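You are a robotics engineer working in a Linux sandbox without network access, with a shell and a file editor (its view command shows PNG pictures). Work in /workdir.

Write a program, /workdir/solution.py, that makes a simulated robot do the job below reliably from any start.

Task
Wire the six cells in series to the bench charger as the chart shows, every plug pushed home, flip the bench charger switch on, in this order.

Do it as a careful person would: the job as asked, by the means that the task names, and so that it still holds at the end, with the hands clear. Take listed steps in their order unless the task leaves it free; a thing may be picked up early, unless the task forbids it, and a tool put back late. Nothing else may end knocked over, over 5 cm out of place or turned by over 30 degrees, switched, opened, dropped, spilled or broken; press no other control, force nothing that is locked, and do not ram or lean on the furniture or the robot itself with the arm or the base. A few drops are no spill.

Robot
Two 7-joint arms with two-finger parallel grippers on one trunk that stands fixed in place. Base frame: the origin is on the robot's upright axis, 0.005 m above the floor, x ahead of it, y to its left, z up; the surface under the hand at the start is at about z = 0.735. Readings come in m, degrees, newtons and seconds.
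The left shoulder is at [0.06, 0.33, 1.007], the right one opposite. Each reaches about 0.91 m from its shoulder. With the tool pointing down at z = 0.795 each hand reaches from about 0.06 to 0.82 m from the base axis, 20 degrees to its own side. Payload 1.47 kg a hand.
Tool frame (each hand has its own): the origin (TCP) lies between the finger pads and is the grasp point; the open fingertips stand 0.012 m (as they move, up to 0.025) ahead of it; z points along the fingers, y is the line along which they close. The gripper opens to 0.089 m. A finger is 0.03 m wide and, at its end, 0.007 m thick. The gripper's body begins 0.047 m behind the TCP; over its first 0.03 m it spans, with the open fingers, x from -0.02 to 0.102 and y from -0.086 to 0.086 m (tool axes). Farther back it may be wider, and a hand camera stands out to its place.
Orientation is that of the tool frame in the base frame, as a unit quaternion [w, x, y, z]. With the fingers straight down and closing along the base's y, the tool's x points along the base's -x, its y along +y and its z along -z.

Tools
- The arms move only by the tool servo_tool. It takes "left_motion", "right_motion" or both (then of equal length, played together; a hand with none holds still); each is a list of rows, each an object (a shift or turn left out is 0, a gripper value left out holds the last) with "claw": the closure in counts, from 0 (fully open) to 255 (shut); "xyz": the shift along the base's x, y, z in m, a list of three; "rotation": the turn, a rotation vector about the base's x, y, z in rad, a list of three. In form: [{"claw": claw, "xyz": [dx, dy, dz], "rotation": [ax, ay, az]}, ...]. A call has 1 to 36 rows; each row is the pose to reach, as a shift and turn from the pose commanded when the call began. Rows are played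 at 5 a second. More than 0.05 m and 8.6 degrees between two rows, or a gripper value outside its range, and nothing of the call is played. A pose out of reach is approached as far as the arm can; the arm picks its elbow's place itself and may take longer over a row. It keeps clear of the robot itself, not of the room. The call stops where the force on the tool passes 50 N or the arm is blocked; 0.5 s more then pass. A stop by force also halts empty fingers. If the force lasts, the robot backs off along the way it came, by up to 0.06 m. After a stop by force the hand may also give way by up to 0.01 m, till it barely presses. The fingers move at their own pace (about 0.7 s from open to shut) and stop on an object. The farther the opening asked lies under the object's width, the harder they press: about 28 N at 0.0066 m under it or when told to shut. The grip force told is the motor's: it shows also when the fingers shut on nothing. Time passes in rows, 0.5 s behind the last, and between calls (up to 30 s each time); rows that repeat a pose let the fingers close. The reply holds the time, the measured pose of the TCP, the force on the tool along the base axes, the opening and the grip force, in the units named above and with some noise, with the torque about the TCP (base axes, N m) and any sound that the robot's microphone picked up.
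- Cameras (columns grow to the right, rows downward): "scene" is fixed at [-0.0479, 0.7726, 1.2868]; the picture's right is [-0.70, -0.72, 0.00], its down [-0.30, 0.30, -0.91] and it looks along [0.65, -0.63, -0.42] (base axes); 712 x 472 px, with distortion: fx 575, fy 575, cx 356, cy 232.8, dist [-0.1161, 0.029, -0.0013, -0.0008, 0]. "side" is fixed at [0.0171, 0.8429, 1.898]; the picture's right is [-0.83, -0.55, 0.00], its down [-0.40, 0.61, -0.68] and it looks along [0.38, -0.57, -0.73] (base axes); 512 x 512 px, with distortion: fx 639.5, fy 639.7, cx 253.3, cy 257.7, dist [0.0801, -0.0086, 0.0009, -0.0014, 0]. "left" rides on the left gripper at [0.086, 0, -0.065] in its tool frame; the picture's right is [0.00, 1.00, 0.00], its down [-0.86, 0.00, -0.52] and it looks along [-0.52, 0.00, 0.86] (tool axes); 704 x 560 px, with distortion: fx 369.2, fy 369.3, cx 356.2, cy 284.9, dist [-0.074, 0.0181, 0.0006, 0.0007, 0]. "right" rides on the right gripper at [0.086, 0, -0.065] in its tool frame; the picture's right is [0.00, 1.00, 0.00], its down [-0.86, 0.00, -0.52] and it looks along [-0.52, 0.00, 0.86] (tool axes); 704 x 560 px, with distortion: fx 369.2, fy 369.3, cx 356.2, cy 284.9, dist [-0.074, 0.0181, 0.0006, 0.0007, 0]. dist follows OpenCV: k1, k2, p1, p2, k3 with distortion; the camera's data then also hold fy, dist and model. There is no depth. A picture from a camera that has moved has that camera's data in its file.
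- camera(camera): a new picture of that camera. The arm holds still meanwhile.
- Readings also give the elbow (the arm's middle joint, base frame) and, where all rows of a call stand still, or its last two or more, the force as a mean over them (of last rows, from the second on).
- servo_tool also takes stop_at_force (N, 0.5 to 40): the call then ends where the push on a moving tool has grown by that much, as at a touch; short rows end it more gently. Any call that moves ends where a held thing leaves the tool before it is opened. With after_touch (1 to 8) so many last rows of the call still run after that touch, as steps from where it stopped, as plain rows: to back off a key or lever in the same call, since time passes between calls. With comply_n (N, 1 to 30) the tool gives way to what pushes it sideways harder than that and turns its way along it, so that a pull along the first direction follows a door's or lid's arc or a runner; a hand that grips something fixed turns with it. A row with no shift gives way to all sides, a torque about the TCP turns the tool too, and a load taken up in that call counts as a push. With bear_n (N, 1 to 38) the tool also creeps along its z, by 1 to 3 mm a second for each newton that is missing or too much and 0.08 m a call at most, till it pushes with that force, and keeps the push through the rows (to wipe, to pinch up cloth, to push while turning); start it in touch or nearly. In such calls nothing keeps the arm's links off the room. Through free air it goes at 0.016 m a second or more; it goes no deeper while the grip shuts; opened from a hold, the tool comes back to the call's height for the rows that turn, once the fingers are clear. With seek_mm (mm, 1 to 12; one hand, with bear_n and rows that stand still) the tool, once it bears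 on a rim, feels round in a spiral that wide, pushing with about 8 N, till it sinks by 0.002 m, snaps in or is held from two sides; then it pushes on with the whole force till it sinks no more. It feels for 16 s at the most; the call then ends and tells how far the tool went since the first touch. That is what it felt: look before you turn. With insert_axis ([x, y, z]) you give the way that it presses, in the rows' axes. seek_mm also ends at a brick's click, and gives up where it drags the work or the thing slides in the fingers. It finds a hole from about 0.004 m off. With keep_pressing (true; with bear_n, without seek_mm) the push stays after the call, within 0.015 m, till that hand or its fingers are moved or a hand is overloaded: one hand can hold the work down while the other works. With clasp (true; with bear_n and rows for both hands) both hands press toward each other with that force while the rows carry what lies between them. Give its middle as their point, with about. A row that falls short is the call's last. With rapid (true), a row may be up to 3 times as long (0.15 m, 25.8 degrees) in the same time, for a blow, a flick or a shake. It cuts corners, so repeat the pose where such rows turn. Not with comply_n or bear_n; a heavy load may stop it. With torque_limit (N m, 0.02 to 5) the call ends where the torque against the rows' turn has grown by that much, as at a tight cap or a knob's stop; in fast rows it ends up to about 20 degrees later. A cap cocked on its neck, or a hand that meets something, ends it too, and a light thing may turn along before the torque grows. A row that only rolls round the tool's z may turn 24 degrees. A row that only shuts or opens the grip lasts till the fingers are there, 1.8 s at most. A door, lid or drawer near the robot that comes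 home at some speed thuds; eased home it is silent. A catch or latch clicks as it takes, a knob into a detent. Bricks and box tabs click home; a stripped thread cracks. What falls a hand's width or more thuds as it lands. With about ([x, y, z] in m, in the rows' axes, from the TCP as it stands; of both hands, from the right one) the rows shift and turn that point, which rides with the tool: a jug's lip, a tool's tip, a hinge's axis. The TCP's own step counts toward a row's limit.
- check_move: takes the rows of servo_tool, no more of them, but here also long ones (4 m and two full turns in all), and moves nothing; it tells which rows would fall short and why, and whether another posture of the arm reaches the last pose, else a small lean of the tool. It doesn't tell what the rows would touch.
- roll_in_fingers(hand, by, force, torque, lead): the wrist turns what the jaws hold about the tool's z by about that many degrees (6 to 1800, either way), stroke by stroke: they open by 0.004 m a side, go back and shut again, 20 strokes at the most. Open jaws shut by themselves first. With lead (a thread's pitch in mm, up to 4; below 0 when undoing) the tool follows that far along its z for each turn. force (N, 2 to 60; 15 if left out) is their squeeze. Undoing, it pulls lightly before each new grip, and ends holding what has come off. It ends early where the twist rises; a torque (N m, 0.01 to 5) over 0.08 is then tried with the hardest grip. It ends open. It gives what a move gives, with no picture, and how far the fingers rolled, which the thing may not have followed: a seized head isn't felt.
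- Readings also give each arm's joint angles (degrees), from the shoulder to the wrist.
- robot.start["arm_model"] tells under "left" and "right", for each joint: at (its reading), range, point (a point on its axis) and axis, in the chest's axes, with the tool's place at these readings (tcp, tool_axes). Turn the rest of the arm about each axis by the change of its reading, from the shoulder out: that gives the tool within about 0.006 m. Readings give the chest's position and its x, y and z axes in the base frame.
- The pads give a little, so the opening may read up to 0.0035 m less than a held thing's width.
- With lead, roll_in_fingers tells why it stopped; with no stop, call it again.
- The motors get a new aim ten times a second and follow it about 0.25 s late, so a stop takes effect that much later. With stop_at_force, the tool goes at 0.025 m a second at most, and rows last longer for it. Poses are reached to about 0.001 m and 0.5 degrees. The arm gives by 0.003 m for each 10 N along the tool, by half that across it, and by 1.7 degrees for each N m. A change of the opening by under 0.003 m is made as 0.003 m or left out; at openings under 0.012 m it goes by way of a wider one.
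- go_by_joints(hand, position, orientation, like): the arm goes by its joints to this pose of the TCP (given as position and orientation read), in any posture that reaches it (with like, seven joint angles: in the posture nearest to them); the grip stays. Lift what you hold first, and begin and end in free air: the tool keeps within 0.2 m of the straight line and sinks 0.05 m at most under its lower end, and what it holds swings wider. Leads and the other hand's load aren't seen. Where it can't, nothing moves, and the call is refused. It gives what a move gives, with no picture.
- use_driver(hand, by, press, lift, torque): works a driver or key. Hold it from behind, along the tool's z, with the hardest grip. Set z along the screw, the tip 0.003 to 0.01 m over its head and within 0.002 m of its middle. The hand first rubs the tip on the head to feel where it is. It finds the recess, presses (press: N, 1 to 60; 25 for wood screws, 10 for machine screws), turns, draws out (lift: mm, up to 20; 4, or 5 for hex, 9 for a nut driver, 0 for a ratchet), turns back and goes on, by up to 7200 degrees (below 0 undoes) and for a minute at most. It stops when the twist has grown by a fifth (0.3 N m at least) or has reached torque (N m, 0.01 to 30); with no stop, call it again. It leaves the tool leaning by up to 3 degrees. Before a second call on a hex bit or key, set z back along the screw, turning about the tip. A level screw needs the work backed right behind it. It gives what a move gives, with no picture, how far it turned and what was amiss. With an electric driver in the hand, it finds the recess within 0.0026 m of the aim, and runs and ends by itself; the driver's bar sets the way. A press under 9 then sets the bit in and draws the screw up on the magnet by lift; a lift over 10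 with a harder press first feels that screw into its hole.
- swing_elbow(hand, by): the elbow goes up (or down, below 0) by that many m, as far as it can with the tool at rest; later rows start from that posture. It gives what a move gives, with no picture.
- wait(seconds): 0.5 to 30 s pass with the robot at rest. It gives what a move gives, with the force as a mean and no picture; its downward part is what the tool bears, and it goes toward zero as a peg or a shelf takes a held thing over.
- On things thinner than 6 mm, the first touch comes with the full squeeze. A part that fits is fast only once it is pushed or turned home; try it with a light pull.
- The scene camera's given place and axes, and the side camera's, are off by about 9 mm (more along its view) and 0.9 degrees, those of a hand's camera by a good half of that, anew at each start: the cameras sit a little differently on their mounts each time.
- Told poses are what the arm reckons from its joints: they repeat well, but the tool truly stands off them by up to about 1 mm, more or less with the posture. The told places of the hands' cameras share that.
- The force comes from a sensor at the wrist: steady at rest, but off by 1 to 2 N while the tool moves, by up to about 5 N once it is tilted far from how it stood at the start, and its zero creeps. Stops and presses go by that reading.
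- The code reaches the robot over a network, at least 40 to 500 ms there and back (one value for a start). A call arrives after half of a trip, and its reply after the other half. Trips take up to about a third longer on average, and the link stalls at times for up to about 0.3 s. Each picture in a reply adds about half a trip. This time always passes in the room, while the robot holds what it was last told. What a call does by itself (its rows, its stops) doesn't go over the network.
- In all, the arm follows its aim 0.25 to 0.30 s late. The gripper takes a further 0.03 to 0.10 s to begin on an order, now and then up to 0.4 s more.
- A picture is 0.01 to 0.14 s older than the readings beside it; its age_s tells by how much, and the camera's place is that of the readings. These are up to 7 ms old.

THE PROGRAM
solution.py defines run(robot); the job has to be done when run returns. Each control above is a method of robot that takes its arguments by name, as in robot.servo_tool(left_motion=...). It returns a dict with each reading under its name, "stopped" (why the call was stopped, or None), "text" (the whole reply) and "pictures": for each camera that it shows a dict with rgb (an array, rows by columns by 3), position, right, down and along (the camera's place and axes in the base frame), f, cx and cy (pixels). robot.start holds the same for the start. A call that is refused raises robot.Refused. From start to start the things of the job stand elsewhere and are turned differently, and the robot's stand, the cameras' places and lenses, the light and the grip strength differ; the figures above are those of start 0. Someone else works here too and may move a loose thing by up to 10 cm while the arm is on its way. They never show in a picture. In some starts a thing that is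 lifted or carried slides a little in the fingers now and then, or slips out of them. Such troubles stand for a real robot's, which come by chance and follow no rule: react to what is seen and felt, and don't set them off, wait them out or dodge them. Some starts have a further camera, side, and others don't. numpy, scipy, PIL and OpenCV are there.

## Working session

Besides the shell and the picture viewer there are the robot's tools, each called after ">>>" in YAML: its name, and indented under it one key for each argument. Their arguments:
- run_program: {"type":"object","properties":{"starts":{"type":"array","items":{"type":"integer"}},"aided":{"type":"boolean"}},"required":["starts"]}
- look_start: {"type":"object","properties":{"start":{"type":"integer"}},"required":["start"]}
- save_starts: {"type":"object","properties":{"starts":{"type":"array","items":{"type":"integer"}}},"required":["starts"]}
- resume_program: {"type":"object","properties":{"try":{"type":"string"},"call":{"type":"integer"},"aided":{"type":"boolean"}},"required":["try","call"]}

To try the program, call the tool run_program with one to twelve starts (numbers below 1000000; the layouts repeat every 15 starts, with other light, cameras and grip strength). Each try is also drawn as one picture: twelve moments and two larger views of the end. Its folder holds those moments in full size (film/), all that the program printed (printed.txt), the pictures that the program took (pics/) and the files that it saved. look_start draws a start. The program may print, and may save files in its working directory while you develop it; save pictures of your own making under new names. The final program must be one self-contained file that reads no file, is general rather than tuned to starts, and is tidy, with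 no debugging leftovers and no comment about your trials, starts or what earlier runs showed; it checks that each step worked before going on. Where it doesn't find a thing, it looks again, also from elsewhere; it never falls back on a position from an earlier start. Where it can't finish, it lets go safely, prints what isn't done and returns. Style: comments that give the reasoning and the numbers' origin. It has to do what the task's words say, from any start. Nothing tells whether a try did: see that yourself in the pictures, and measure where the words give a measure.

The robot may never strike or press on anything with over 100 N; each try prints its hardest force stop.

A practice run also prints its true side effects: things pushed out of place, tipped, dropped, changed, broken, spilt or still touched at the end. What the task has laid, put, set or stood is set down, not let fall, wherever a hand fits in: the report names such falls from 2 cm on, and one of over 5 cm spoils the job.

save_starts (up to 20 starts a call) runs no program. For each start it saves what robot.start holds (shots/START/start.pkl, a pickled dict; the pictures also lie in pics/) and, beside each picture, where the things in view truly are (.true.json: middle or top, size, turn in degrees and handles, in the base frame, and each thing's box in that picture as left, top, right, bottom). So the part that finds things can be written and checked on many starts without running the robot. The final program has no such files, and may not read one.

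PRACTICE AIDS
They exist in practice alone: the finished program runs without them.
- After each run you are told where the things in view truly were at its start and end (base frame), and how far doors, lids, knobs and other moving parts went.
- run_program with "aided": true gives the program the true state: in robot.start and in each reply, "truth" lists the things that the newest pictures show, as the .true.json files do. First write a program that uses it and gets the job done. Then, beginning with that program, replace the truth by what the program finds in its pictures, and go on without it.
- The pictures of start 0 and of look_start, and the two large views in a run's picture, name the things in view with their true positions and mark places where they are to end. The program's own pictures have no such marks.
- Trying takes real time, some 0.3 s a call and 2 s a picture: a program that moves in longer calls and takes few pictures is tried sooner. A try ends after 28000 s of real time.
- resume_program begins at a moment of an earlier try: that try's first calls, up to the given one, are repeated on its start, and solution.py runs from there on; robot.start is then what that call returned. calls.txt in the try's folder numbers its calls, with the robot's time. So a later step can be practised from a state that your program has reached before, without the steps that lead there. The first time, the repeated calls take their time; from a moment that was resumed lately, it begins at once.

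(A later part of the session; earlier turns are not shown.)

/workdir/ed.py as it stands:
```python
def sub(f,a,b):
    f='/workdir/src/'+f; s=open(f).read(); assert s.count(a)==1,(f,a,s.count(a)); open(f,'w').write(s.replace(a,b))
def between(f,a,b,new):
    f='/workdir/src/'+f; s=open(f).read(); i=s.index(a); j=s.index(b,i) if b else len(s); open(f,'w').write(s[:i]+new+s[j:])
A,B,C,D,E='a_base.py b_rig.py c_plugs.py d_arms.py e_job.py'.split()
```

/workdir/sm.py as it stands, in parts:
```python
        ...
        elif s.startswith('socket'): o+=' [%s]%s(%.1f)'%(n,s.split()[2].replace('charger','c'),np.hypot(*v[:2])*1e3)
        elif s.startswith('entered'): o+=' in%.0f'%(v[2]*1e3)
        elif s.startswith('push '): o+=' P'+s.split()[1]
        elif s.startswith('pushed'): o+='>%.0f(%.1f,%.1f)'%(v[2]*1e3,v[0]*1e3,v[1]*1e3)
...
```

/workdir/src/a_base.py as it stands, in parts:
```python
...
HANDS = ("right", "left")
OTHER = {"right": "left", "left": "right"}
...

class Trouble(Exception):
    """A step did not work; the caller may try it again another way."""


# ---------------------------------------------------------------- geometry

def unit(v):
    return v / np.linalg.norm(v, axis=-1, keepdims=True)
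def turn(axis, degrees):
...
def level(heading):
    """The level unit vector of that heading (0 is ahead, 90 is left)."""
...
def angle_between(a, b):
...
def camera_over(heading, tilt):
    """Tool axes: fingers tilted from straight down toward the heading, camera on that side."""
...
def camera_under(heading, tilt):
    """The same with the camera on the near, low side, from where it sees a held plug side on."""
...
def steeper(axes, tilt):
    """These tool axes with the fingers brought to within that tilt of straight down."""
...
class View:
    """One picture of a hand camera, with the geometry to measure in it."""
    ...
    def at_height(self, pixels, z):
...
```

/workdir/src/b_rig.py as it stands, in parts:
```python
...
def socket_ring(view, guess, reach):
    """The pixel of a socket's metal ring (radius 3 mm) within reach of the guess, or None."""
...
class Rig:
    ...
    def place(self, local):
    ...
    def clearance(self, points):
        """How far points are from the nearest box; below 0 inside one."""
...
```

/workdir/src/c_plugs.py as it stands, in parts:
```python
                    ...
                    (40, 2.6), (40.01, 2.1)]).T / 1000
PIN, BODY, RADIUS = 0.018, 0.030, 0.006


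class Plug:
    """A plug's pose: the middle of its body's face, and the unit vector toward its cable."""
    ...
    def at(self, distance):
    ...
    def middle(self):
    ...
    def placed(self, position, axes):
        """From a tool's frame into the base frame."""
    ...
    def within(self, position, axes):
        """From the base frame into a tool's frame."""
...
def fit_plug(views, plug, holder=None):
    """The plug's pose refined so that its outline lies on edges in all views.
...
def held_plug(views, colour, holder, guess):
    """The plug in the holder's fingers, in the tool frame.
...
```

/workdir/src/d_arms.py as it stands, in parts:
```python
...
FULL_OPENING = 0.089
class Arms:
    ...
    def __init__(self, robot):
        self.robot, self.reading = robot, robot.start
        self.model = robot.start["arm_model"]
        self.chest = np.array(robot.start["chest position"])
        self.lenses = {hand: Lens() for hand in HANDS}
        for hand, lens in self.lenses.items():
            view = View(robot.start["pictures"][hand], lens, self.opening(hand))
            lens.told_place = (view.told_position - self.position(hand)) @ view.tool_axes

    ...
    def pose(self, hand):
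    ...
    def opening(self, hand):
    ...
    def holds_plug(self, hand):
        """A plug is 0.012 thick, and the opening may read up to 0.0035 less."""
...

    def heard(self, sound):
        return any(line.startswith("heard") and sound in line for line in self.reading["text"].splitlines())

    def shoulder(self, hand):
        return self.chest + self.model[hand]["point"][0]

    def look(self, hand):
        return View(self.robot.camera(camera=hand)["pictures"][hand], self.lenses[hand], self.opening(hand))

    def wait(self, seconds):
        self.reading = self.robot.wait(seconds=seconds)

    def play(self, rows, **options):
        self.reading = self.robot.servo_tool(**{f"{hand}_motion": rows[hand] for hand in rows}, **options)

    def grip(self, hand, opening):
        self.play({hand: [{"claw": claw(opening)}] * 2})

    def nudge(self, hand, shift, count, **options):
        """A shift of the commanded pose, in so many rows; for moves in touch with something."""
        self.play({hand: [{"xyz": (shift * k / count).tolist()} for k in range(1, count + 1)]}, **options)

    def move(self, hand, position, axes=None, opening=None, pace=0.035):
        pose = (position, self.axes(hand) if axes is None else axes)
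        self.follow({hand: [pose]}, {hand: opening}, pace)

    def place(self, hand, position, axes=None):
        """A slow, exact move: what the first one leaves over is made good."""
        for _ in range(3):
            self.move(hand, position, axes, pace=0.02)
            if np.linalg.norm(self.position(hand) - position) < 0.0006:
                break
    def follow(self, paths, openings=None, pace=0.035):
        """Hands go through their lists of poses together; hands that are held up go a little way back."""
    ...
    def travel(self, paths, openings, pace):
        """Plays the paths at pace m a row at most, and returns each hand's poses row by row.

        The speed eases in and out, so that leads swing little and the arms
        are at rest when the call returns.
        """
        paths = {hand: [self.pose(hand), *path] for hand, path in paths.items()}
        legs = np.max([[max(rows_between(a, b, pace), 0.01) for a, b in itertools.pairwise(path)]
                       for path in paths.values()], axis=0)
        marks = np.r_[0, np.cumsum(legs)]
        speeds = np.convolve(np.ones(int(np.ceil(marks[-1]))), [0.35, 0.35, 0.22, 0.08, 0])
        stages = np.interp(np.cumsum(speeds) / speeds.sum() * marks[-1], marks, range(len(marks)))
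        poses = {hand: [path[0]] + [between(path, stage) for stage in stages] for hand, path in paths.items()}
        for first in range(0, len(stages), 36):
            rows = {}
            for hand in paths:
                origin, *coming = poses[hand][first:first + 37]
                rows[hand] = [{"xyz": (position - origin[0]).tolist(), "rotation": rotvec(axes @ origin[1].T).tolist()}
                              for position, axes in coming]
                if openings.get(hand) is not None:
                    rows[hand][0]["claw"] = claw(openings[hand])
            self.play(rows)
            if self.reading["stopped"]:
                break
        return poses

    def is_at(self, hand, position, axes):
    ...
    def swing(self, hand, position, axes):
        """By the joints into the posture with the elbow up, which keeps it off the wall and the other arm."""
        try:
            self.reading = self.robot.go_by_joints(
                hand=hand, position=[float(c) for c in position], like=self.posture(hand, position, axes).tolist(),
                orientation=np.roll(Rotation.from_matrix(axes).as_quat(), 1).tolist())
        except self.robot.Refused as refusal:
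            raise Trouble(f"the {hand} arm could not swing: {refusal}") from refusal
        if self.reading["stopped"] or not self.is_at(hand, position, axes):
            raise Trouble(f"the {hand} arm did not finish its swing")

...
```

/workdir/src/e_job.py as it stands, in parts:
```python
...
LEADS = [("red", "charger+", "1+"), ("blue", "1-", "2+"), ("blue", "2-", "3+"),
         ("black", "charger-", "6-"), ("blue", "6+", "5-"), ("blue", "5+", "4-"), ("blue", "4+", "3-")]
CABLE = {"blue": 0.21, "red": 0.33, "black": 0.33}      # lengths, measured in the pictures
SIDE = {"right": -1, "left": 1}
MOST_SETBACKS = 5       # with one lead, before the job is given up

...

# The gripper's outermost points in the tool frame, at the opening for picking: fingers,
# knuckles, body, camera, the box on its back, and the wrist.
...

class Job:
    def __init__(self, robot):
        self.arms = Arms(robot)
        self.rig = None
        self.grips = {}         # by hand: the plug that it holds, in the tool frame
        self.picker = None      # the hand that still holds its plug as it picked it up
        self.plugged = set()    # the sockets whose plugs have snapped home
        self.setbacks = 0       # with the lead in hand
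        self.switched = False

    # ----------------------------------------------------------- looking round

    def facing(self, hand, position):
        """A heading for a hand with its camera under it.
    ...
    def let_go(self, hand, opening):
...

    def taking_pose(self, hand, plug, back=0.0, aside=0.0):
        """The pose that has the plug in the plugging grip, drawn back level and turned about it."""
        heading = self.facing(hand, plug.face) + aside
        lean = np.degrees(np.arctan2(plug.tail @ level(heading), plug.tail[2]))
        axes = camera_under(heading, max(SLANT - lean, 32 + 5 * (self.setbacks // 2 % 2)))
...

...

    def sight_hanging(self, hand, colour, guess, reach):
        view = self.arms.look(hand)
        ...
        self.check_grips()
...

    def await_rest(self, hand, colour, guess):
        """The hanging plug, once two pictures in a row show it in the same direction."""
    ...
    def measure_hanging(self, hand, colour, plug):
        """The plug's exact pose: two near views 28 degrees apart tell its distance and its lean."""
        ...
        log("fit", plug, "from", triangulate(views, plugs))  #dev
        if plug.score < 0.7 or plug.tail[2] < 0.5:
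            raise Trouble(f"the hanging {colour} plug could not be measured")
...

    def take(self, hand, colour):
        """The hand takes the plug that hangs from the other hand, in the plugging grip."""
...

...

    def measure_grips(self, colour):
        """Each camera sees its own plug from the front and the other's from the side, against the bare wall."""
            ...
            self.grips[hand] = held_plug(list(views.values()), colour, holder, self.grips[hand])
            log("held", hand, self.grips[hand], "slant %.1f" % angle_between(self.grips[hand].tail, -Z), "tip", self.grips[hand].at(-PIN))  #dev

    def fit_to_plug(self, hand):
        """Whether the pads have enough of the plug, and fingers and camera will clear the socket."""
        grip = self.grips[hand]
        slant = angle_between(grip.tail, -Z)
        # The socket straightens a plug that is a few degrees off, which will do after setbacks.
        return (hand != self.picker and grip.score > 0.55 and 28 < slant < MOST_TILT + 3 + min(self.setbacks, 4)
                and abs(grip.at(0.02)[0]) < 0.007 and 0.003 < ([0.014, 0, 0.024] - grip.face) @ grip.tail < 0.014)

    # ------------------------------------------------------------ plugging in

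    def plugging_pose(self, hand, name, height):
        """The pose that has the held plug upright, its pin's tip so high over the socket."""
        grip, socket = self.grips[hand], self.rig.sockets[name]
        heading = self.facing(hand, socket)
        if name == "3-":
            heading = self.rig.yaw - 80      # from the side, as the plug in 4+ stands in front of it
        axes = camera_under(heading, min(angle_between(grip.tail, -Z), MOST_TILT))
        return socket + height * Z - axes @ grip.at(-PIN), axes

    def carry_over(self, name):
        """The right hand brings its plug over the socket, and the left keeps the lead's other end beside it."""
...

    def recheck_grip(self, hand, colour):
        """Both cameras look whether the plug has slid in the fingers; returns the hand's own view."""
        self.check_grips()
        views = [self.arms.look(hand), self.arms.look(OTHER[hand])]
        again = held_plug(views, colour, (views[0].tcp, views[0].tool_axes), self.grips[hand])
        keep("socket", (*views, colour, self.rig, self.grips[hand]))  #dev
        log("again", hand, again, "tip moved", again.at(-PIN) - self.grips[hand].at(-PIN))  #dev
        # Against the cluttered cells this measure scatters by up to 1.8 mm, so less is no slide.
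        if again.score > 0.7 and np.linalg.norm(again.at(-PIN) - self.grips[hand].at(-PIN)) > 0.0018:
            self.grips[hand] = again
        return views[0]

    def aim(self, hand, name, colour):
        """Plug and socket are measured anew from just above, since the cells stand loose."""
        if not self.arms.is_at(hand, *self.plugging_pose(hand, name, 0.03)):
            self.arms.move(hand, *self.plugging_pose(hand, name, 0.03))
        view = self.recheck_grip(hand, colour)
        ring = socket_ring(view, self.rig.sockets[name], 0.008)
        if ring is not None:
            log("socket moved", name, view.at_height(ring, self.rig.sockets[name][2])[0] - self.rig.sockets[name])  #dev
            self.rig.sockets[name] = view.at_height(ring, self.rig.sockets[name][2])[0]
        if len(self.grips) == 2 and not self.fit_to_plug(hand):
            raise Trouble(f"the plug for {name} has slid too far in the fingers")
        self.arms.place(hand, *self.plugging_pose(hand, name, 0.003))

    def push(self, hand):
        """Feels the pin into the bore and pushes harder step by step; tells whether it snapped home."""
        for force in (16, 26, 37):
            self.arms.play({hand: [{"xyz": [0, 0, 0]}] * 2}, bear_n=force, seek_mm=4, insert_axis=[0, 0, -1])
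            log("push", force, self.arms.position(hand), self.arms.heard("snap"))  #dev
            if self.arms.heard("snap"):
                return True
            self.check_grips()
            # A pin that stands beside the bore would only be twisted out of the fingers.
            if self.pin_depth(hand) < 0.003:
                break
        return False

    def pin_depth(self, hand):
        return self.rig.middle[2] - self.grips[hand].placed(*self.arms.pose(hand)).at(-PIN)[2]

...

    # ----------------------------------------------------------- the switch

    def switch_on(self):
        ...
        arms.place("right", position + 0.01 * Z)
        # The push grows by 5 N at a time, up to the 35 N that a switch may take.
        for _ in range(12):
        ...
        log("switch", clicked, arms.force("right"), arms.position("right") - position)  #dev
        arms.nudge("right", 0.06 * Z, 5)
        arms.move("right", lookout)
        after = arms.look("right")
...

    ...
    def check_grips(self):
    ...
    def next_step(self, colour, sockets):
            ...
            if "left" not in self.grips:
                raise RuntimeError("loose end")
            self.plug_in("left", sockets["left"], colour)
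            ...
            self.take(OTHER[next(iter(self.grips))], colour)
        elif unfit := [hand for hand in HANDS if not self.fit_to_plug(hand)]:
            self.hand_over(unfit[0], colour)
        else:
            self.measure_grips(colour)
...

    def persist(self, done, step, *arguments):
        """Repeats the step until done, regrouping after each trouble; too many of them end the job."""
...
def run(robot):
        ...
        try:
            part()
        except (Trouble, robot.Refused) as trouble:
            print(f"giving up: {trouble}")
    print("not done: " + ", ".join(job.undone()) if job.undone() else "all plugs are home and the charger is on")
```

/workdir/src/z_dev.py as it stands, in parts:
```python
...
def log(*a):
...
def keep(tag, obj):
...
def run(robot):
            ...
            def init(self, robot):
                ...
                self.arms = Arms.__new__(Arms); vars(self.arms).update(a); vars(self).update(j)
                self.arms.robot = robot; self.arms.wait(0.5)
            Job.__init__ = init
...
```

```bash
cd /workdir && rm -rf src_v2 && cp -r src src_v2 && ls runs/014_start109 | grep -v "^k0" ; python - <<'EOF'
from ed import *
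sub(A,'''class Trouble(Exception):
    """A step did not work; the caller may try it again another way."""
''','''class Trouble(Exception):
    """A step did not work; the caller may try it again another way."""


class Stuck(Exception):
    """The job cannot safely go on."""
''')
# ---- arms: sounds are gathered from every reply
sub(D,'''        self.robot, self.reading = robot, robot.start
''','''        self.robot, self.reading = robot, robot.start
        self.sounds = []        # what the microphone picked up since this was last cleared
''')
between(D,'    def heard(self, sound):','    def grip(self','''    def heard(self, sound):
        return any(sound in line for line in self.sounds)

    def shoulder(self, hand):
        return self.chest + self.model[hand]["point"][0]

    def call(self, tool, **arguments):
        reply = getattr(self.robot, tool)(**arguments)
        self.sounds += [line for line in reply["text"].splitlines() if line.startswith("heard")]
        return reply

    def look(self, hand):
        return View(self.call("camera", camera=hand)["pictures"][hand], self.lenses[hand], self.opening(hand))

    def wait(self, seconds):
        self.reading = self.call("wait", seconds=seconds)

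    def play(self, rows, **options):
        self.reading = self.call("servo_tool", **{f"{hand}_motion": rows[hand] for hand in rows}, **options)

''')
between(E,'MOST_SETBACKS = 5','# The gripper\'s outermost','''MOST_SETBACKS = 8       # with one lead, before the job is given up

# The fingers slant 39 degrees to a plug that they plug in: under 33 the gripper's back would push
# the hanging cable, and over 44 the camera would sit on the sockets (over 48 with the pin half in).
SLANT, LEAST_TILT, HOME_TILT, MOST_TILT = 39, 33, 44, 48
PADS = np.array([0.0004, 0, 0.0175])    # the spot of the tool frame that grips a plug 0.02 behind its face

''')
sub(E,'''

class Job:
''','''

def plugging_grip(slant=SLANT):
    """A plug as the fingers hold it for plugging in, in the tool frame."""
    tail = turn(Y, slant) @ -Z
    return Plug(PADS - 0.02 * tail, tail, score=1)


def slant_of(grip):
    return angle_between(grip.tail, -Z)


class Job:
''')
between(E,'    def taking_pose(self','    def sight_hanging','''    def taking_pose(self, hand, plug, back=0.0, aside=0.0, least_tilt=LEAST_TILT):
        """The pose that has the plug between the pads, drawn back level and turned about it.

        The cable keeps some of a bend, so the plug hangs leaning. The hand follows that as far as it
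        can; a lean of up to 20 degrees to the side is left for the shutting fingers to set right.
        """
        heading = self.facing(hand, plug.face) + aside
        away, left = (np.degrees(np.arctan2(plug.tail @ level(heading + way), plug.tail[2])) for way in (0, 90))
        tilt = np.clip(SLANT - away, least_tilt, 65 - 10 * (self.setbacks // 2 % 2))
        axes = turn(level(heading), np.clip(left, -20, 20) - left) @ camera_under(heading, tilt)
        return plug.at(0.02) - axes @ PADS - back * level(heading), axes

    def offering_pose(self, holder, colour):
        """The holder's pose in which the lead's other plug hangs at the other hand's station."""
        grip = self.grips[holder]
        # The first headings mostly turn the plug's lean to the side; after a setback others are tried.
        if holder == self.picker:
            axes = camera_over(-SIDE[holder] * (70, 45, 90)[self.setbacks % 3], 20)
        else:
            axes = camera_under({"right": (20, -15, 5), "left": (-120, -70, -150)}[holder][self.setbacks // 3 % 3], -8)
        # The stiff cable arches out, and hangs down the less the steeper it leaves the hand
        # (measured where it leaves level and 45 degrees upward).
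        tail = axes @ grip.tail
        out, down = 0.07 - 0.04 * tail[2], CABLE[colour] + 0.008 - 0.065 * tail[2]
        above = self.station(OTHER[holder], colour) - out * unit(tail * [1, 1, 0]) + down * Z
        return above - axes @ grip.middle, axes

''')
sub(E,"if plug.score < 0.7 or plug.tail[2] < 0.5:","if plug.score < 0.55 or plug.tail[2] < 0.5 or self.rig.clearance(plug.face) < 0.015:")
between(E,'    def take(self','    def measure_grips','''    def follow_plug(self, hand, colour, plug):
        """Where the plug that should now hang between the open fingers truly is."""
        view, seen = self.sight_hanging(hand, colour, plug.middle, 0.04)
        keep("between", (view, colour, plug))  #dev
        if seen is None:
            raise Trouble(f"the hanging {colour} plug went out of sight")
        sight, distance = unit(seen.middle - view.position), np.linalg.norm(plug.middle - view.position)
        guesses = [Plug(view.position + (distance + ahead) * sight - plug.tail * BODY / 2, plug.tail)
                   for ahead in (0, 0.008, 0.016, 0.024)]
        best = max((fit_plug([view], guess) for guess in guesses),
                   key=lambda fit: fit.score - 3 * np.linalg.norm(fit.middle - plug.middle))
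        log("between", best, "moved", best.at(0.02) - plug.at(0.02))  #dev
        # One view tells the place well enough, but not the lean.
        return Plug(best.at(0.02) - 0.02 * plug.tail, plug.tail) if best.score > 0.75 else plug

    def take(self, hand, colour):
        """The hand takes the plug that hangs from the other hand, in the plugging grip."""
        arms, holder, station = self.arms, OTHER[hand], self.station(hand, colour)
        position, axes = self.offering_pose(holder, colour)
        # Upward first, in case the free plug has fallen onto something.
        lifted = np.maximum(arms.position(holder), [-1, -1, position[2] - 0.08])
        arms.follow({holder: [(lifted, arms.axes(holder)), (position, axes)]}, pace=0.025)
        arms.swing(hand, *self.taking_pose(hand, Plug(station, Z), back=0.1, aside=-12))
        arms.grip(hand, FULL_OPENING)
        plug = self.measure_hanging(hand, colour, self.await_rest(hand, colour, station))
        # A plug that leans away by over 12 degrees would sit too slanted in the fingers,
        # so the hand then comes from the side on which it does so least.
        heading, tilt = self.facing(hand, plug.face), LEAST_TILT
        aside = min((0, -14, -28), key=lambda aside: max(plug.tail @ level(heading + aside), 0.21))
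        arms.move(hand, *self.taking_pose(hand, plug, 0.035, aside), opening=0.04)
        for _ in range(3):
            arms.move(hand, *self.taking_pose(hand, plug, 0, aside, tilt), pace=0.015)
            aimed, plug = plug, self.follow_plug(hand, colour, plug)
            if np.linalg.norm(plug.face - aimed.face) < 0.0035:
                break
            # Where the cable bulges, the gripper's back pushes it ahead. A degree of tilt frees 1.7 mm.
            pushed = max((plug.face - aimed.face) @ level(heading + aside), 0)
            tilt = angle_between(arms.axes(hand)[:, 2], -Z) + pushed / 0.0017
        arms.grip(hand, 0)
        if not arms.holds_plug(hand):
            raise Trouble(f"the fingers missed the hanging {colour} plug")
        tail = plug.within(*arms.pose(hand)).tail
        self.grips[hand] = plugging_grip(np.degrees(np.arctan2(-tail[0], -tail[2])))

    def hand_over(self, colour):
        """The hand that picked the lead up lets go, and its plug is left hanging from the other hand."""
        arms, hand, other = self.arms, self.picker, OTHER[self.picker]
        # High enough that the plug does not reach the bench. It is let go a little beside where
        # it will hang, so that it swings little, and with the fingers down, so that it falls clear.
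        keeper = np.array([0.42, arms.position(other)[1], self.rig.bench + CABLE[colour] + 0.04])
        beside = keeper + {"left": [0.07, 0.15, 0], "right": [0.0, -0.16, 0]}[hand] + (0.21 - CABLE[colour]) * Z
        axes = camera_over({"right": 35, "left": -70}[hand], 0)
        halfway = (arms.position(hand) + beside) / 2 + SIDE[hand] * 0.03 * Y
        rising = [((arms.position(other) + keeper) / 2, arms.axes(other)), (keeper, arms.axes(other))]
        arms.follow({hand: [(halfway, axes), (beside, axes)], other: rising}, pace=0.028)
        self.check_grips()
        self.let_go(hand, 0.05)
        arms.move(hand, beside + [-0.02, SIDE[hand] * 0.13, 0.04])

    def straighten(self, hand, colour):
        """The hand draws its badly held plug taut under the other hand, and leaves it hanging there.

        That takes most of the bend out of the cable. A plug that sits too slanted hung leaning
        away, so its cable is bent the other way by as much, since it springs back.
        """
        arms, other, grip = self.arms, OTHER[hand], self.grips[hand]
        upper, upper_axes = self.offering_pose(other, colour)
        heading, station = self.facing(hand, self.station(hand, colour)), self.station(hand, colour)
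        axes = camera_under(heading, np.clip(slant_of(grip), LEAST_TILT, 55))
        sleeve = self.grips[other].placed(upper, upper_axes).at(0.04)
        way = turn(level(heading + 90), np.clip(slant_of(grip) - SLANT, 0, 18)) @ unit(station - sleeve)
        lower = sleeve + (CABLE[colour] - 0.03) * way - axes @ grip.at(0.04)
        apart = SIDE[hand] * 0.04 * Y
        arms.follow({other: [(upper - apart, upper_axes), (upper, upper_axes)],
                     hand: [(lower + apart - 0.08 * way, axes), (lower, axes)]}, pace=0.028)
        arms.nudge(hand, 0.045 * way, 28, stop_at_force=3)
        log("taut", np.linalg.norm(grip.placed(*arms.pose(hand)).at(0.04) - sleeve))  #dev
        slack = station - axes @ grip.middle
        arms.move(hand, slack, axes, pace=0.015)
        self.check_grips()
        self.let_go(hand, 0.05)
        arms.move(hand, slack - 0.07 * level(heading))

''')
between(E,'    def fit_to_plug','    def carry_over','''    def fit_to_plug(self, hand):
        """Whether the pads have enough of the plug, and it can be set upright into a socket."""
        grip = self.grips[hand]
        # The socket straightens a plug that is 3 degrees off.
        return grip.score > 0.55 and 28 < slant_of(grip) < MOST_TILT + 3 and np.linalg.norm(grip.at(0.02) - PADS) < 0.009

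    # ------------------------------------------------------------ plugging in

    def plugging_pose(self, hand, name, height):
        """The pose that has the held plug upright, its pin's tip so high over the socket."""
        grip, socket = self.grips[hand], self.rig.sockets[name]
        heading = self.facing(hand, socket)
        if name == "3-":
            heading = self.rig.yaw - 80      # from the side, as the plug in 4+ stands in front of it
        axes = camera_under(heading, min(slant_of(grip), MOST_TILT))
        return socket + height * Z - axes @ grip.at(-PIN), axes

''')
between(E,'    def recheck_grip','    # ----------------------------------------------------------- the switch','''    def recheck_grip(self, hand, colour):
        """Both cameras look whether the plug has slid in the fingers; returns their views, its own first."""
        self.check_grips()
        views = [self.arms.look(hand), self.arms.look(OTHER[hand])]
        again = held_plug(views, colour, (views[0].tcp, views[0].tool_axes), self.grips[hand])
        keep("socket", (*views, colour, self.rig, self.grips[hand]))  #dev
        log("again", hand, again, "tip moved", again.at(-PIN) - self.grips[hand].at(-PIN))  #dev
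        # Against the cluttered cells this measure scatters by up to 1.8 mm, so less is no slide.
        if again.score > 0.7 and np.linalg.norm(again.at(-PIN) - self.grips[hand].at(-PIN)) > 0.0018:
            self.grips[hand] = again
        return views

    def aim(self, hand, name, colour):
        """Plug and socket are measured anew from just above, since the cells stand loose."""
        hover = self.plugging_pose(hand, name, (0.03, 0.015, 0.045)[self.setbacks % 3])
        if not self.arms.is_at(hand, *hover):
            self.arms.move(hand, *hover)
        socket = self.rig.sockets[name]
        for reach, view in itertools.product((0.008, 0.018), self.recheck_grip(hand, colour)):
            ring = socket_ring(view, socket, reach)
            if ring is not None:
                break
        else:
            raise Trouble(f"the socket {name} was not seen")
        self.rig.sockets[name] = view.at_height(ring, socket[2])[0]
        log("socket moved", name, self.rig.sockets[name] - socket)  #dev
        if len(self.grips) == 2 and not self.fit_to_plug(hand):
            raise Trouble(f"the plug for {name} has slid too far in the fingers")
        self.arms.place(hand, *self.plugging_pose(hand, name, 0.003))

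    def pin_depth(self, hand):
        return self.rig.middle[2] - self.grips[hand].placed(*self.arms.pose(hand)).at(-PIN)[2]

    def enter(self, hand):
        """Sets the pin half way into the bore, which takes under 7 N; tells whether it went in."""
        self.arms.nudge(hand, -0.014 * Z, 9, stop_at_force=9)
        log("entered", self.pin_depth(hand), self.arms.force(hand))  #dev
        # Only a pin that stands on the rim may feel round: one in the bore would drag the cell along.
        if self.pin_depth(hand) < 0.0025:
            self.arms.play({hand: [{"xyz": [0, 0, 0]}] * 2}, bear_n=10, seek_mm=3, insert_axis=[0, 0, -1])
            log("NOTE sought", self.pin_depth(hand))  #dev
        self.check_grips()
        return self.pin_depth(hand) > (0.005 if self.setbacks else 0.0075)

    def grip_afresh(self, hand, name):
        """While the socket holds the plug upright, the fingers take it in the proper grip."""
        depth = min(self.pin_depth(hand), DETENT)
        self.arms.grip(hand, 0.018)
        self.grips[hand] = plugging_grip()
        self.arms.travel({hand: [self.plugging_pose(hand, name, -depth)]}, {}, 0.01)
        self.arms.grip(hand, 0)
        log("NOTE afresh", depth)  #dev
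        if not self.arms.holds_plug(hand):
            raise Stuck(f"the plug in {name} got away before it was home")

    def push(self, hand, unloaded):
        """Pushes the plug on until it snaps home, and tells whether it did; unloaded is the force's zero.

        Each step of 2 mm adds about 8 N, as the arm gives. The hand yields to what pushes it sideways.
        """
        arms = self.arms
        arms.nudge(hand, min(self.pin_depth(hand) - DETENT - 0.001, 0) * Z, 3)
        for _ in range(8):
            force = arms.force(hand) - unloaded
            log("push", self.pin_depth(hand), force, arms.heard("snap"))  #dev
            if arms.heard("snap") or force[2] > 37 or self.pin_depth(hand) > PIN + 0.002:
                break
            arms.nudge(hand, 0.00012 * force * [1, 1, 0] - 0.002 * Z, 2)
        arms.nudge(hand, 0.0002 * (arms.force(hand) - unloaded), 1)
        return arms.heard("snap")

    def plug_in(self, hand, name, colour):
        """The hand pushes its plug into the socket until it snaps, lets go and backs off."""
        arms = self.arms
        self.aim(hand, name, colour)
        unloaded, grip, home = arms.force(hand), self.grips[hand], False
        arms.sounds.clear()
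        if self.enter(hand):
            if slant_of(grip) < HOME_TILT and np.linalg.norm(grip.at(0.02) - PADS) < 0.004:
                home = self.push(hand, unloaded)
            if not home:
                self.grip_afresh(hand, name)
                home = self.push(hand, unloaded)
        if not home:
            # A snap may go unheard: a plug that is all the way in and bears a light pull is home too.
            arms.nudge(hand, (self.pin_depth(hand) + 0.01) * Z, 20, stop_at_force=8)
            if self.pin_depth(hand) < DETENT:
                arms.nudge(hand, (self.pin_depth(hand) + 0.02) * Z, 8)
                raise Trouble(f"the plug did not snap into {name}")
        log("pushed", self.plugging_pose(hand, name, 0)[0] - arms.position(hand))  #dev
        self.plugged.add(name)
        self.let_go(hand, 0.021)
        position, axes = arms.pose(hand)
        clear = position - 0.045 * axes[:, 2]
        away = clear - 0.1 * unit(axes[:, 2] * [1, 1, 0]) + [0, SIDE[hand] * 0.04, 0.04]
        arms.follow({hand: [(clear, axes), (away, steeper(axes, 22))]})

''')
sub(C,"PIN, BODY, RADIUS = 0.018, 0.030, 0.006\n","PIN, BODY, RADIUS = 0.018, 0.030, 0.006\nDETENT = 0.0145     # a pin slides this far into a socket; the rest takes a firm push\n")
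sub(E,'''        # The push grows by 5 N at a time''','''        arms.sounds.clear()
        # The push grows by 5 N at a time''')
sub(E,'raise RuntimeError("loose end")','raise Stuck(f"the plug for {sockets[\'left\']} has slipped onto the cells")')
sub(E,'''        elif unfit := [hand for hand in HANDS if not self.fit_to_plug(hand)]:
            self.hand_over(unfit[0], colour)
''','''        elif self.picker:
            self.hand_over(colour)
        elif unfit := [hand for hand in HANDS if not self.fit_to_plug(hand)]:
            self.straighten(unfit[0], colour)
''')
sub(E,"except (Trouble, robot.Refused) as trouble:\n            print","except (Trouble, Stuck, robot.Refused) as trouble:\n            print")
sub(E,'"slant %.1f" % angle_between(self.grips[hand].tail, -Z)','"slant %.1f" % slant_of(self.grips[hand])')
sub(D,'''self.reading = self.robot.go_by_joints(
                hand=hand,''','''self.reading = self.call(
                "go_by_joints", hand=hand,''')
EOF
grep -n "PLUGGING_GRIP\|self.offer(" src/*.py; python build.py
```

```text
calls.txt
film
film.png
log.txt
pics
printed.txt
solution.py
1447 lines
```

```bash
cd /workdir && cat > tr_one.py <<'EOF'
def trial(robot):
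    job = Job(robot); job.arms.sounds = []
    colour, right, left = next(l for l in LEADS if l[2] not in job.plugged)
    job.persist(lambda: left in job.plugged, job.next_step, colour, {"right": right, "left": left})
EOF
python - <<'EOF'
s=open('/workdir/sm.py').read()
s=s.replace("elif s.startswith('entered'): o+=' in%.0f'%(v[2]*1e3)","elif s.startswith('entered'): o+=' in%.0f'%(v[0]*1e3)\n        elif s.startswith('between'): o+=' b%.0f/%.1f'%(np.linalg.norm(v[7:10])*1e3,v[6])\n        elif s.startswith('taut'): o+=' taut%.0f'%(v[0]*1e3)")
s=s.replace("o+=' P'+s.split()[1]","o+=' %.0f%s'%(v[3],'*' if 'True' in s else '')")
open('/workdir/sm.py','w').write(s)
EOF
python build.py resume=runs/014_start110/k0043_state.pk trial=tr_one.py
```

```text
1451 lines
```

>>> resume_program:
  try: "014_start110"
  call: 43

```text
start 110: the program ran to its end; ended at 84 s after 1 calls; force stops 0; side effects: st red a is still touched; picture: runs/018_start110/film.png
truly, at the start (base frame, m): blue lead middle [0.663, 0.312, 0.734]; blue plug middle [0.583, 0.341, 0.737], turned -95.0 degrees; blue plug middle [0.579, 0.299, 0.737], turned -95.0 degrees; blue lead middle [0.496, 0.373, 0.734]; blue plug middle [0.411, 0.368, 0.737], turned -72.0 degrees; blue plug middle [0.424, 0.328, 0.737], turned -72.0 degrees; blue lead middle [0.505, 0.498, 0.734]; blue plug middle [0.422, 0.484, 0.737], turned -66.0 degrees; blue plug middle [0.439, 0.446, 0.737], turned -66.0 degrees; blue lead middle [0.826, 0.325, 0.734]; blue plug middle [0.742, 0.311, 0.737], turned -66.0 degrees; blue plug middle [0.759, 0.273, 0.737], turned -66.0 degrees; blue lead middle [0.779, 0.387, 0.734]; blue plug middle [0.712, 0.439, 0.737], turned -113.0 degrees; blue plug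 middle [0.696, 0.4, 0.737], turned -113.0 degrees; red lead middle [0.534, -0.167, 0.734]
truly, at the end (base frame, m): blue lead middle [0.663, 0.312, 0.734]; blue plug middle [0.583, 0.341, 0.737], turned -95.0 degrees; blue plug middle [0.579, 0.299, 0.737], turned -95.0 degrees; blue lead middle [0.496, 0.373, 0.734]; blue plug middle [0.411, 0.368, 0.737], turned -72.0 degrees; blue plug middle [0.424, 0.328, 0.737], turned -72.0 degrees; blue lead middle [0.505, 0.498, 0.734]; blue plug middle [0.422, 0.484, 0.737], turned -66.0 degrees; blue plug middle [0.439, 0.446, 0.737], turned -66.0 degrees; blue lead middle [0.826, 0.325, 0.734]; blue plug middle [0.742, 0.311, 0.737], turned -66.0 degrees; blue plug middle [0.759, 0.273, 0.737], turned -66.0 degrees; blue lead middle [0.779, 0.387, 0.734]; blue plug middle [0.712, 0.439, 0.737], turned -113.0 degrees; blue plug middle [0.696, 0.4, 0.737], turned -113.0 degrees; red lead middle [0.463, -0.137, 1.023]
AttributeError: 'Arms' object has no attribute 'sounds'
calls 44 sim 84.2 real 83
```

```bash
cd /workdir && sed -i 's/self.arms.robot = robot; /self.arms.robot = robot; self.arms.sounds = []; /' src/z_dev.py && python build.py resume=runs/014_start110/k0043_state.pk trial=tr_one.py
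```

```text
1451 lines
```

>>> resume_program:
  try: "014_start110"
  call: 43

```text
start 110: the program ran to its end; ended at 271 s after 98 calls; force stops 0; side effects: none; picture: runs/019_start110/film.png
truly, at the start (base frame, m): blue lead middle [0.663, 0.312, 0.734]; blue plug middle [0.583, 0.341, 0.737], turned -95.0 degrees; blue plug middle [0.579, 0.299, 0.737], turned -95.0 degrees; blue lead middle [0.496, 0.373, 0.734]; blue plug middle [0.411, 0.368, 0.737], turned -72.0 degrees; blue plug middle [0.424, 0.328, 0.737], turned -72.0 degrees; blue lead middle [0.505, 0.498, 0.734]; blue plug middle [0.422, 0.484, 0.737], turned -66.0 degrees; blue plug middle [0.439, 0.446, 0.737], turned -66.0 degrees; blue lead middle [0.826, 0.325, 0.734]; blue plug middle [0.742, 0.311, 0.737], turned -66.0 degrees; blue plug middle [0.759, 0.273, 0.737], turned -66.0 degrees; blue lead middle [0.779, 0.387, 0.734]; blue plug middle [0.712, 0.439, 0.737], turned -113.0 degrees; blue plug middle [0.696, 0.4, 0.737], turned -113.0 degrees; red lead middle [0.534, -0.167, 0.734]
truly, at the end (base frame, m): blue lead middle [0.663, 0.312, 0.734]; blue plug middle [0.583, 0.341, 0.737], turned -95.0 degrees; blue plug middle [0.579, 0.299, 0.737], turned -95.0 degrees; blue lead middle [0.496, 0.373, 0.734]; blue plug middle [0.411, 0.368, 0.737], turned -72.0 degrees; blue plug middle [0.424, 0.328, 0.737], turned -72.0 degrees; blue lead middle [0.505, 0.498, 0.734]; blue plug middle [0.422, 0.484, 0.737], turned -66.0 degrees; blue plug middle [0.439, 0.446, 0.737], turned -66.0 degrees; blue lead middle [0.826, 0.325, 0.734]; blue plug middle [0.742, 0.311, 0.737], turned -66.0 degrees; blue plug middle [0.759, 0.273, 0.737], turned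 -66.0 degrees; blue lead middle [0.779, 0.387, 0.734]; blue plug middle [0.712, 0.439, 0.737], turned -113.0 degrees; blue plug middle [0.696, 0.4, 0.737], turned -113.0 degrees; red lead middle [0.723, -0.014, 0.858]
calls 141 sim 270.7 real 431
```

```bash
cd /workdir && python sm.py 19; python lg.py 19 110 112 141 | cut -c1-160
```

```text
== runs/019_start110
 [54]lean20@-75 s0.81 b13/1.0 b3/0.9 [73]lean6@-3 s0.89 b0/1.0 taut329 [92]lean14@65 s0.91 b2/1.0 R39 s1.00 L38 s0.92 ag(0.5,0.4 s1.00) [102]c+(0.3) in1
   !![107] NOTE sought 0.013761745334941788
    4 6 9 9 9*>17(1.3,0.0) ag(0.5,-0.2 s0.93) [118]1+(0.1) in8 8 10 11 14 14 16 14*>18(0.6,-0.5)
   !![131] TROUBLE a move of the left hand fell short (out of reach)
   
[112 221]   . servo  3s | R [0.6557,-0.0702,0.8615] F[-1.5,-0.1,9.6] op 0.0119/28 >> heard: snap
[112 221] push 0.016791806517979957 [-1.7 -0.9  9.2] True
[113 222] pushed [0.0013 0.     0.0169]
[118 229] again left Plug([ 0.0106 -0.0004  0.0339], [-0.631  0.014 -0.776], 0.93) tip moved [ 0.0005 -0.0011 -0.0002]
[118 229] socket moved 1+ [-0.     -0.0001  0.    ]
[120 236] entered 0.008358067795675606 [-1.4  0.4  4.8]
[121 238] push 0.011861953862424501 [-3.8  2.   8.1] False
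[122 239] push 0.01244077242439734 [-3.8  2.9 10.5] False
[123 241] push 0.012590374677874716 [-2.9  2.4 11.2] False
[124 242] push 0.013376100648767264 [-4.2  2.8 13.6] False
[125 244] push 0.013627936001982088 [-3.1  1.9 14. ] False
[126 245] push 0.014227936001982133 [-4.2  2.4 16.2] False
[127 246]   . servo  3s | L [0.6584,0.0203,0.8601] F[-1.1,0.2,13.7] op 0.0116/27 >> heard: snap
[127 246] push 0.017501678536031795 [-1.8  0.7 13.6] True
[128 248] pushed [ 0.0006 -0.0005  0.0177]
[131 255] TROUBLE a move of the left hand fell short (out of reach)
```

```bash
cd /workdir && python lg.py 19 110 102 114 c | cut -c1-200; python lg.py 19 110 127 136 cj | cut -c1-260; grep "^\[130 " runs/019_start110/log.txt | cut -c150-600
```

```text
[102 199] again right Plug([0.013  0.     0.0338], [-0.664  0.009 -0.747], 1.00) tip moved [ 0.0005 -0.      0.0004]
[102 199] socket moved charger+ [ 0.0001 -0.0003  0.    ]
[103 204]   . servo  7s | R [0.6569,-0.0696,0.8817] F[0.2,0.9,0.4] op 0.0119/28
[104 206]   . servo  4s | R [0.6577,-0.0705,0.8807] F[0.1,0.8,0.5] op 0.0119/28
[105 208]   . servo  4s | R [0.6572,-0.0697,0.8818] F[0.2,0.8,0.4] op 0.0119/28
[106 210]   . servo {'stop_at_force': 9} 7s | R [0.6569,-0.0697,0.877] F[-0.1,0.6,0.8] op 0.0119/28 STOP row 9 (right hand): touch
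[106 210] entered 0.0014100219216767185 [-0.1  0.6  0.8]
[107 214]   . servo {'bear_n': 10,'seek_mm': 3} 11s | R [0.656,-0.0701,0.8646] F[0.9,1.3,0.8] op 0.0119/28 STOP row 2 (right hand): sank >> the right went: [-0.0008,-0.0005,-0.0123]
[107 214] NOTE sought 0.013761745334941788
[108 216]   . servo  2s | R [0.656,-0.0701,0.8646] F[-0.9,0.4,4.0] op 0.0119/29
[108 216] push 0.013761745334941788 [-1.1 -0.4  3.6] False
[109 217]   . servo  2s | R [0.656,-0.0701,0.8646] F[-2.0,-0.2,6.9] op 0.0119/28
[109 217] push 0.013733478074852923 [-2.2 -1.   6.5] False
[110 218]   . servo  2s | R [0.6559,-0.0701,0.8646] F[-3.2,-0.9,9.7] op 0.0119/28
[110 218] push 0.013733478074852923 [-3.4 -1.7  9.3] False
[111 220]   . servo  3s | R [0.6558,-0.0704,0.8632] F[-1.5,-0.2,9.6] op 0.0119/27
[111 220] push 0.015092856693195378 [-1.7 -1.   9.2] False
[112 221]   . servo  3s | R [0.6557,-0.0702,0.8615] F[-1.5,-0.1,9.6] op 0.0119/28 >> heard: snap
[112 221] push 0.016791806517979957 [-1.7 -0.9  9.2] True
[113 222]   . servo  2s | R [0.6558,-0.0702,0.8615] F[-0.5,0.2,7.8] op 0.0119/27
[113 222] pushed [0.0013 0.     0.0169]
[114 224]   . servo  4s | R [0.6557,-0.0703,0.8615] F[0.1,1.0,0.6] op 0.0203/0
[127 246]   . servo  3s | L [0.6584,0.0203,0.8601] F[-1.1,0.2,13.7] op 0.0116/27 J[18,32,8,103,54,21,97] e[0.25,0.26,1.23] >> heard: snap
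[127 246] push 0.017501678536031795 [-1.8  0.7 13.6] True
[128 248]   . servo  2s | L [0.6584,0.0202,0.86] F[1.7,-1.2,9.5] op 0.0116/28 J[18,32,8,103,54,21,97] e[0.25,0.26,1.23]
[128 248] pushed [ 0.0006 -0.0005  0.0177]
[129 250]   . servo  3s | L [0.6584,0.0202,0.86] F[0.7,-0.3,0.4] op 0.0209/0 J[18,32,8,103,54,21,97] e[0.24,0.26,1.23]
[130 252]   . servo  3s | L [0.5907,0.1719,0.9255] F[0.5,-0.2,0.1] op 0.0209/0 J[18,10,-6,117,26,42,115] e[0.16,0.3,1.29]
[131 255]   . servo  2s | L [0.6038,0.1412,0.9263] F[0.4,-0.2,0.2] op 0.0209/0 J[19,12,-4,116,32,38,112] e[0.17,0.3,1.28]
[131 255] TROUBLE a move of the left hand fell short (out of reach)
[135 258]   . wait {'seconds': 0.5} 1s | R [0.527,-0.0942,0.9318] F[0.2,0.4,0.4] op 0.0209/0 J[39,2,-9,126,-22,36,-126] e[0.11,-0.3,1.3] | L [0.6038,0.1414,0.9263] F[0.5,-0.3,0.2] op 0.0209/0 J[19,12,-4,116,32,38,112] e[0.17,0.3,1.28]
[136 260]   . servo  2s | R [0.527,-0.0942,0.9318] F[0.2,0.6,0.4] op 0.0397/0 J[39,2,-9,126,-22,36,-126] e[0.11,-0.3,1.3]
```

```bash
cd /workdir && python - <<'EOF'
from ed import *
between(D,'    def nudge(self','    def move(self','''    def nudge(self, hand, shift, count, **options):
        """A shift of the commanded pose, in so many rows; for moves in touch with something.

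        Returns how far the tool stayed behind; a stop does away with that, as it resets the commanded pose.
        """
        before = self.position(hand)
        self.play({hand: [{"xyz": (shift * k / count).tolist()} for k in range(1, count + 1)]}, **options)
        return before + shift - self.position(hand)

''')
EOF
python - <<'EOF'
import sys; sys.path.insert(0,'/workdir')
from ed import *
between(D,'    def nudge(self','    def move(self','''    def nudge(self, hand, shift, count, **options):
        """A shift of the commanded pose, in so many rows; for moves in touch with something."""
        commanded = self.position(hand) + self.strain[hand] + shift
        self.play({hand: [{"xyz": (shift * k / count).tolist()} for k in range(1, count + 1)]}, **options)
        # A stop sets the commanded pose to where the tool got.
        self.strain[hand] = np.zeros(3) if self.reading["stopped"] or not shift.any() else commanded - self.position(hand)

    def ease(self, hand):
        """The hand stays where it is, but presses no more."""
        if np.linalg.norm(self.strain[hand]) > 0.001:
            self.nudge(hand, -self.strain[hand], 3)

''')
sub(D,'''        self.model = robot.start["arm_model"]
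''','''        self.strain = {hand: np.zeros(3) for hand in HANDS}     # the commanded place less the measured one
        self.model = robot.start["arm_model"]
''')
sub(D,'''            for hand in paths:
                origin, *coming''','''            for hand in paths:
                self.strain[hand] = np.zeros(3)
                origin, *coming''')
sub(E,'self.arms.play({hand: [{"xyz": [0, 0, 0]}] * 2}, bear_n=10, seek_mm=3, insert_axis=[0, 0, -1])','self.arms.nudge(hand, np.zeros(3), 2, bear_n=10, seek_mm=3, insert_axis=[0, 0, -1])')
between(E,'        Each step of 2 mm adds','    def plug_in','''        Each step of 3.5 mm adds about 5 N, as the arm gives. The hand yields to what pushes it sideways.
        """
        arms = self.arms
        for _ in range(12):
            force, depth = arms.force(hand) - unloaded, self.pin_depth(hand)
            log("push", depth, force, arms.heard("snap"))  #dev
            if arms.heard("snap") or force[2] > 37 or depth > PIN + 0.002:
                break
            arms.nudge(hand, 0.0002 * force * [1, 1, 0] - (0.0035 + max(DETENT - depth, 0)) * Z, 3)
        arms.ease(hand)
        return arms.heard("snap")

''')
sub(E,'''        depth = min(self.pin_depth(hand), DETENT)
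''','''        self.arms.ease(hand)
        depth = min(self.pin_depth(hand), DETENT)
''')
sub(E,'''        arms.nudge("right", 0.06 * Z, 5)
''','''        arms.nudge("right", 0.06 * Z - arms.strain["right"], 5)
''')
sub('z_dev.py','self.arms.sounds = []; ','self.arms.sounds = []; self.arms.strain = {h: np.zeros(3) for h in HANDS}; ')
EOF
cd /workdir; python build.py
```

```text
1457 lines
```

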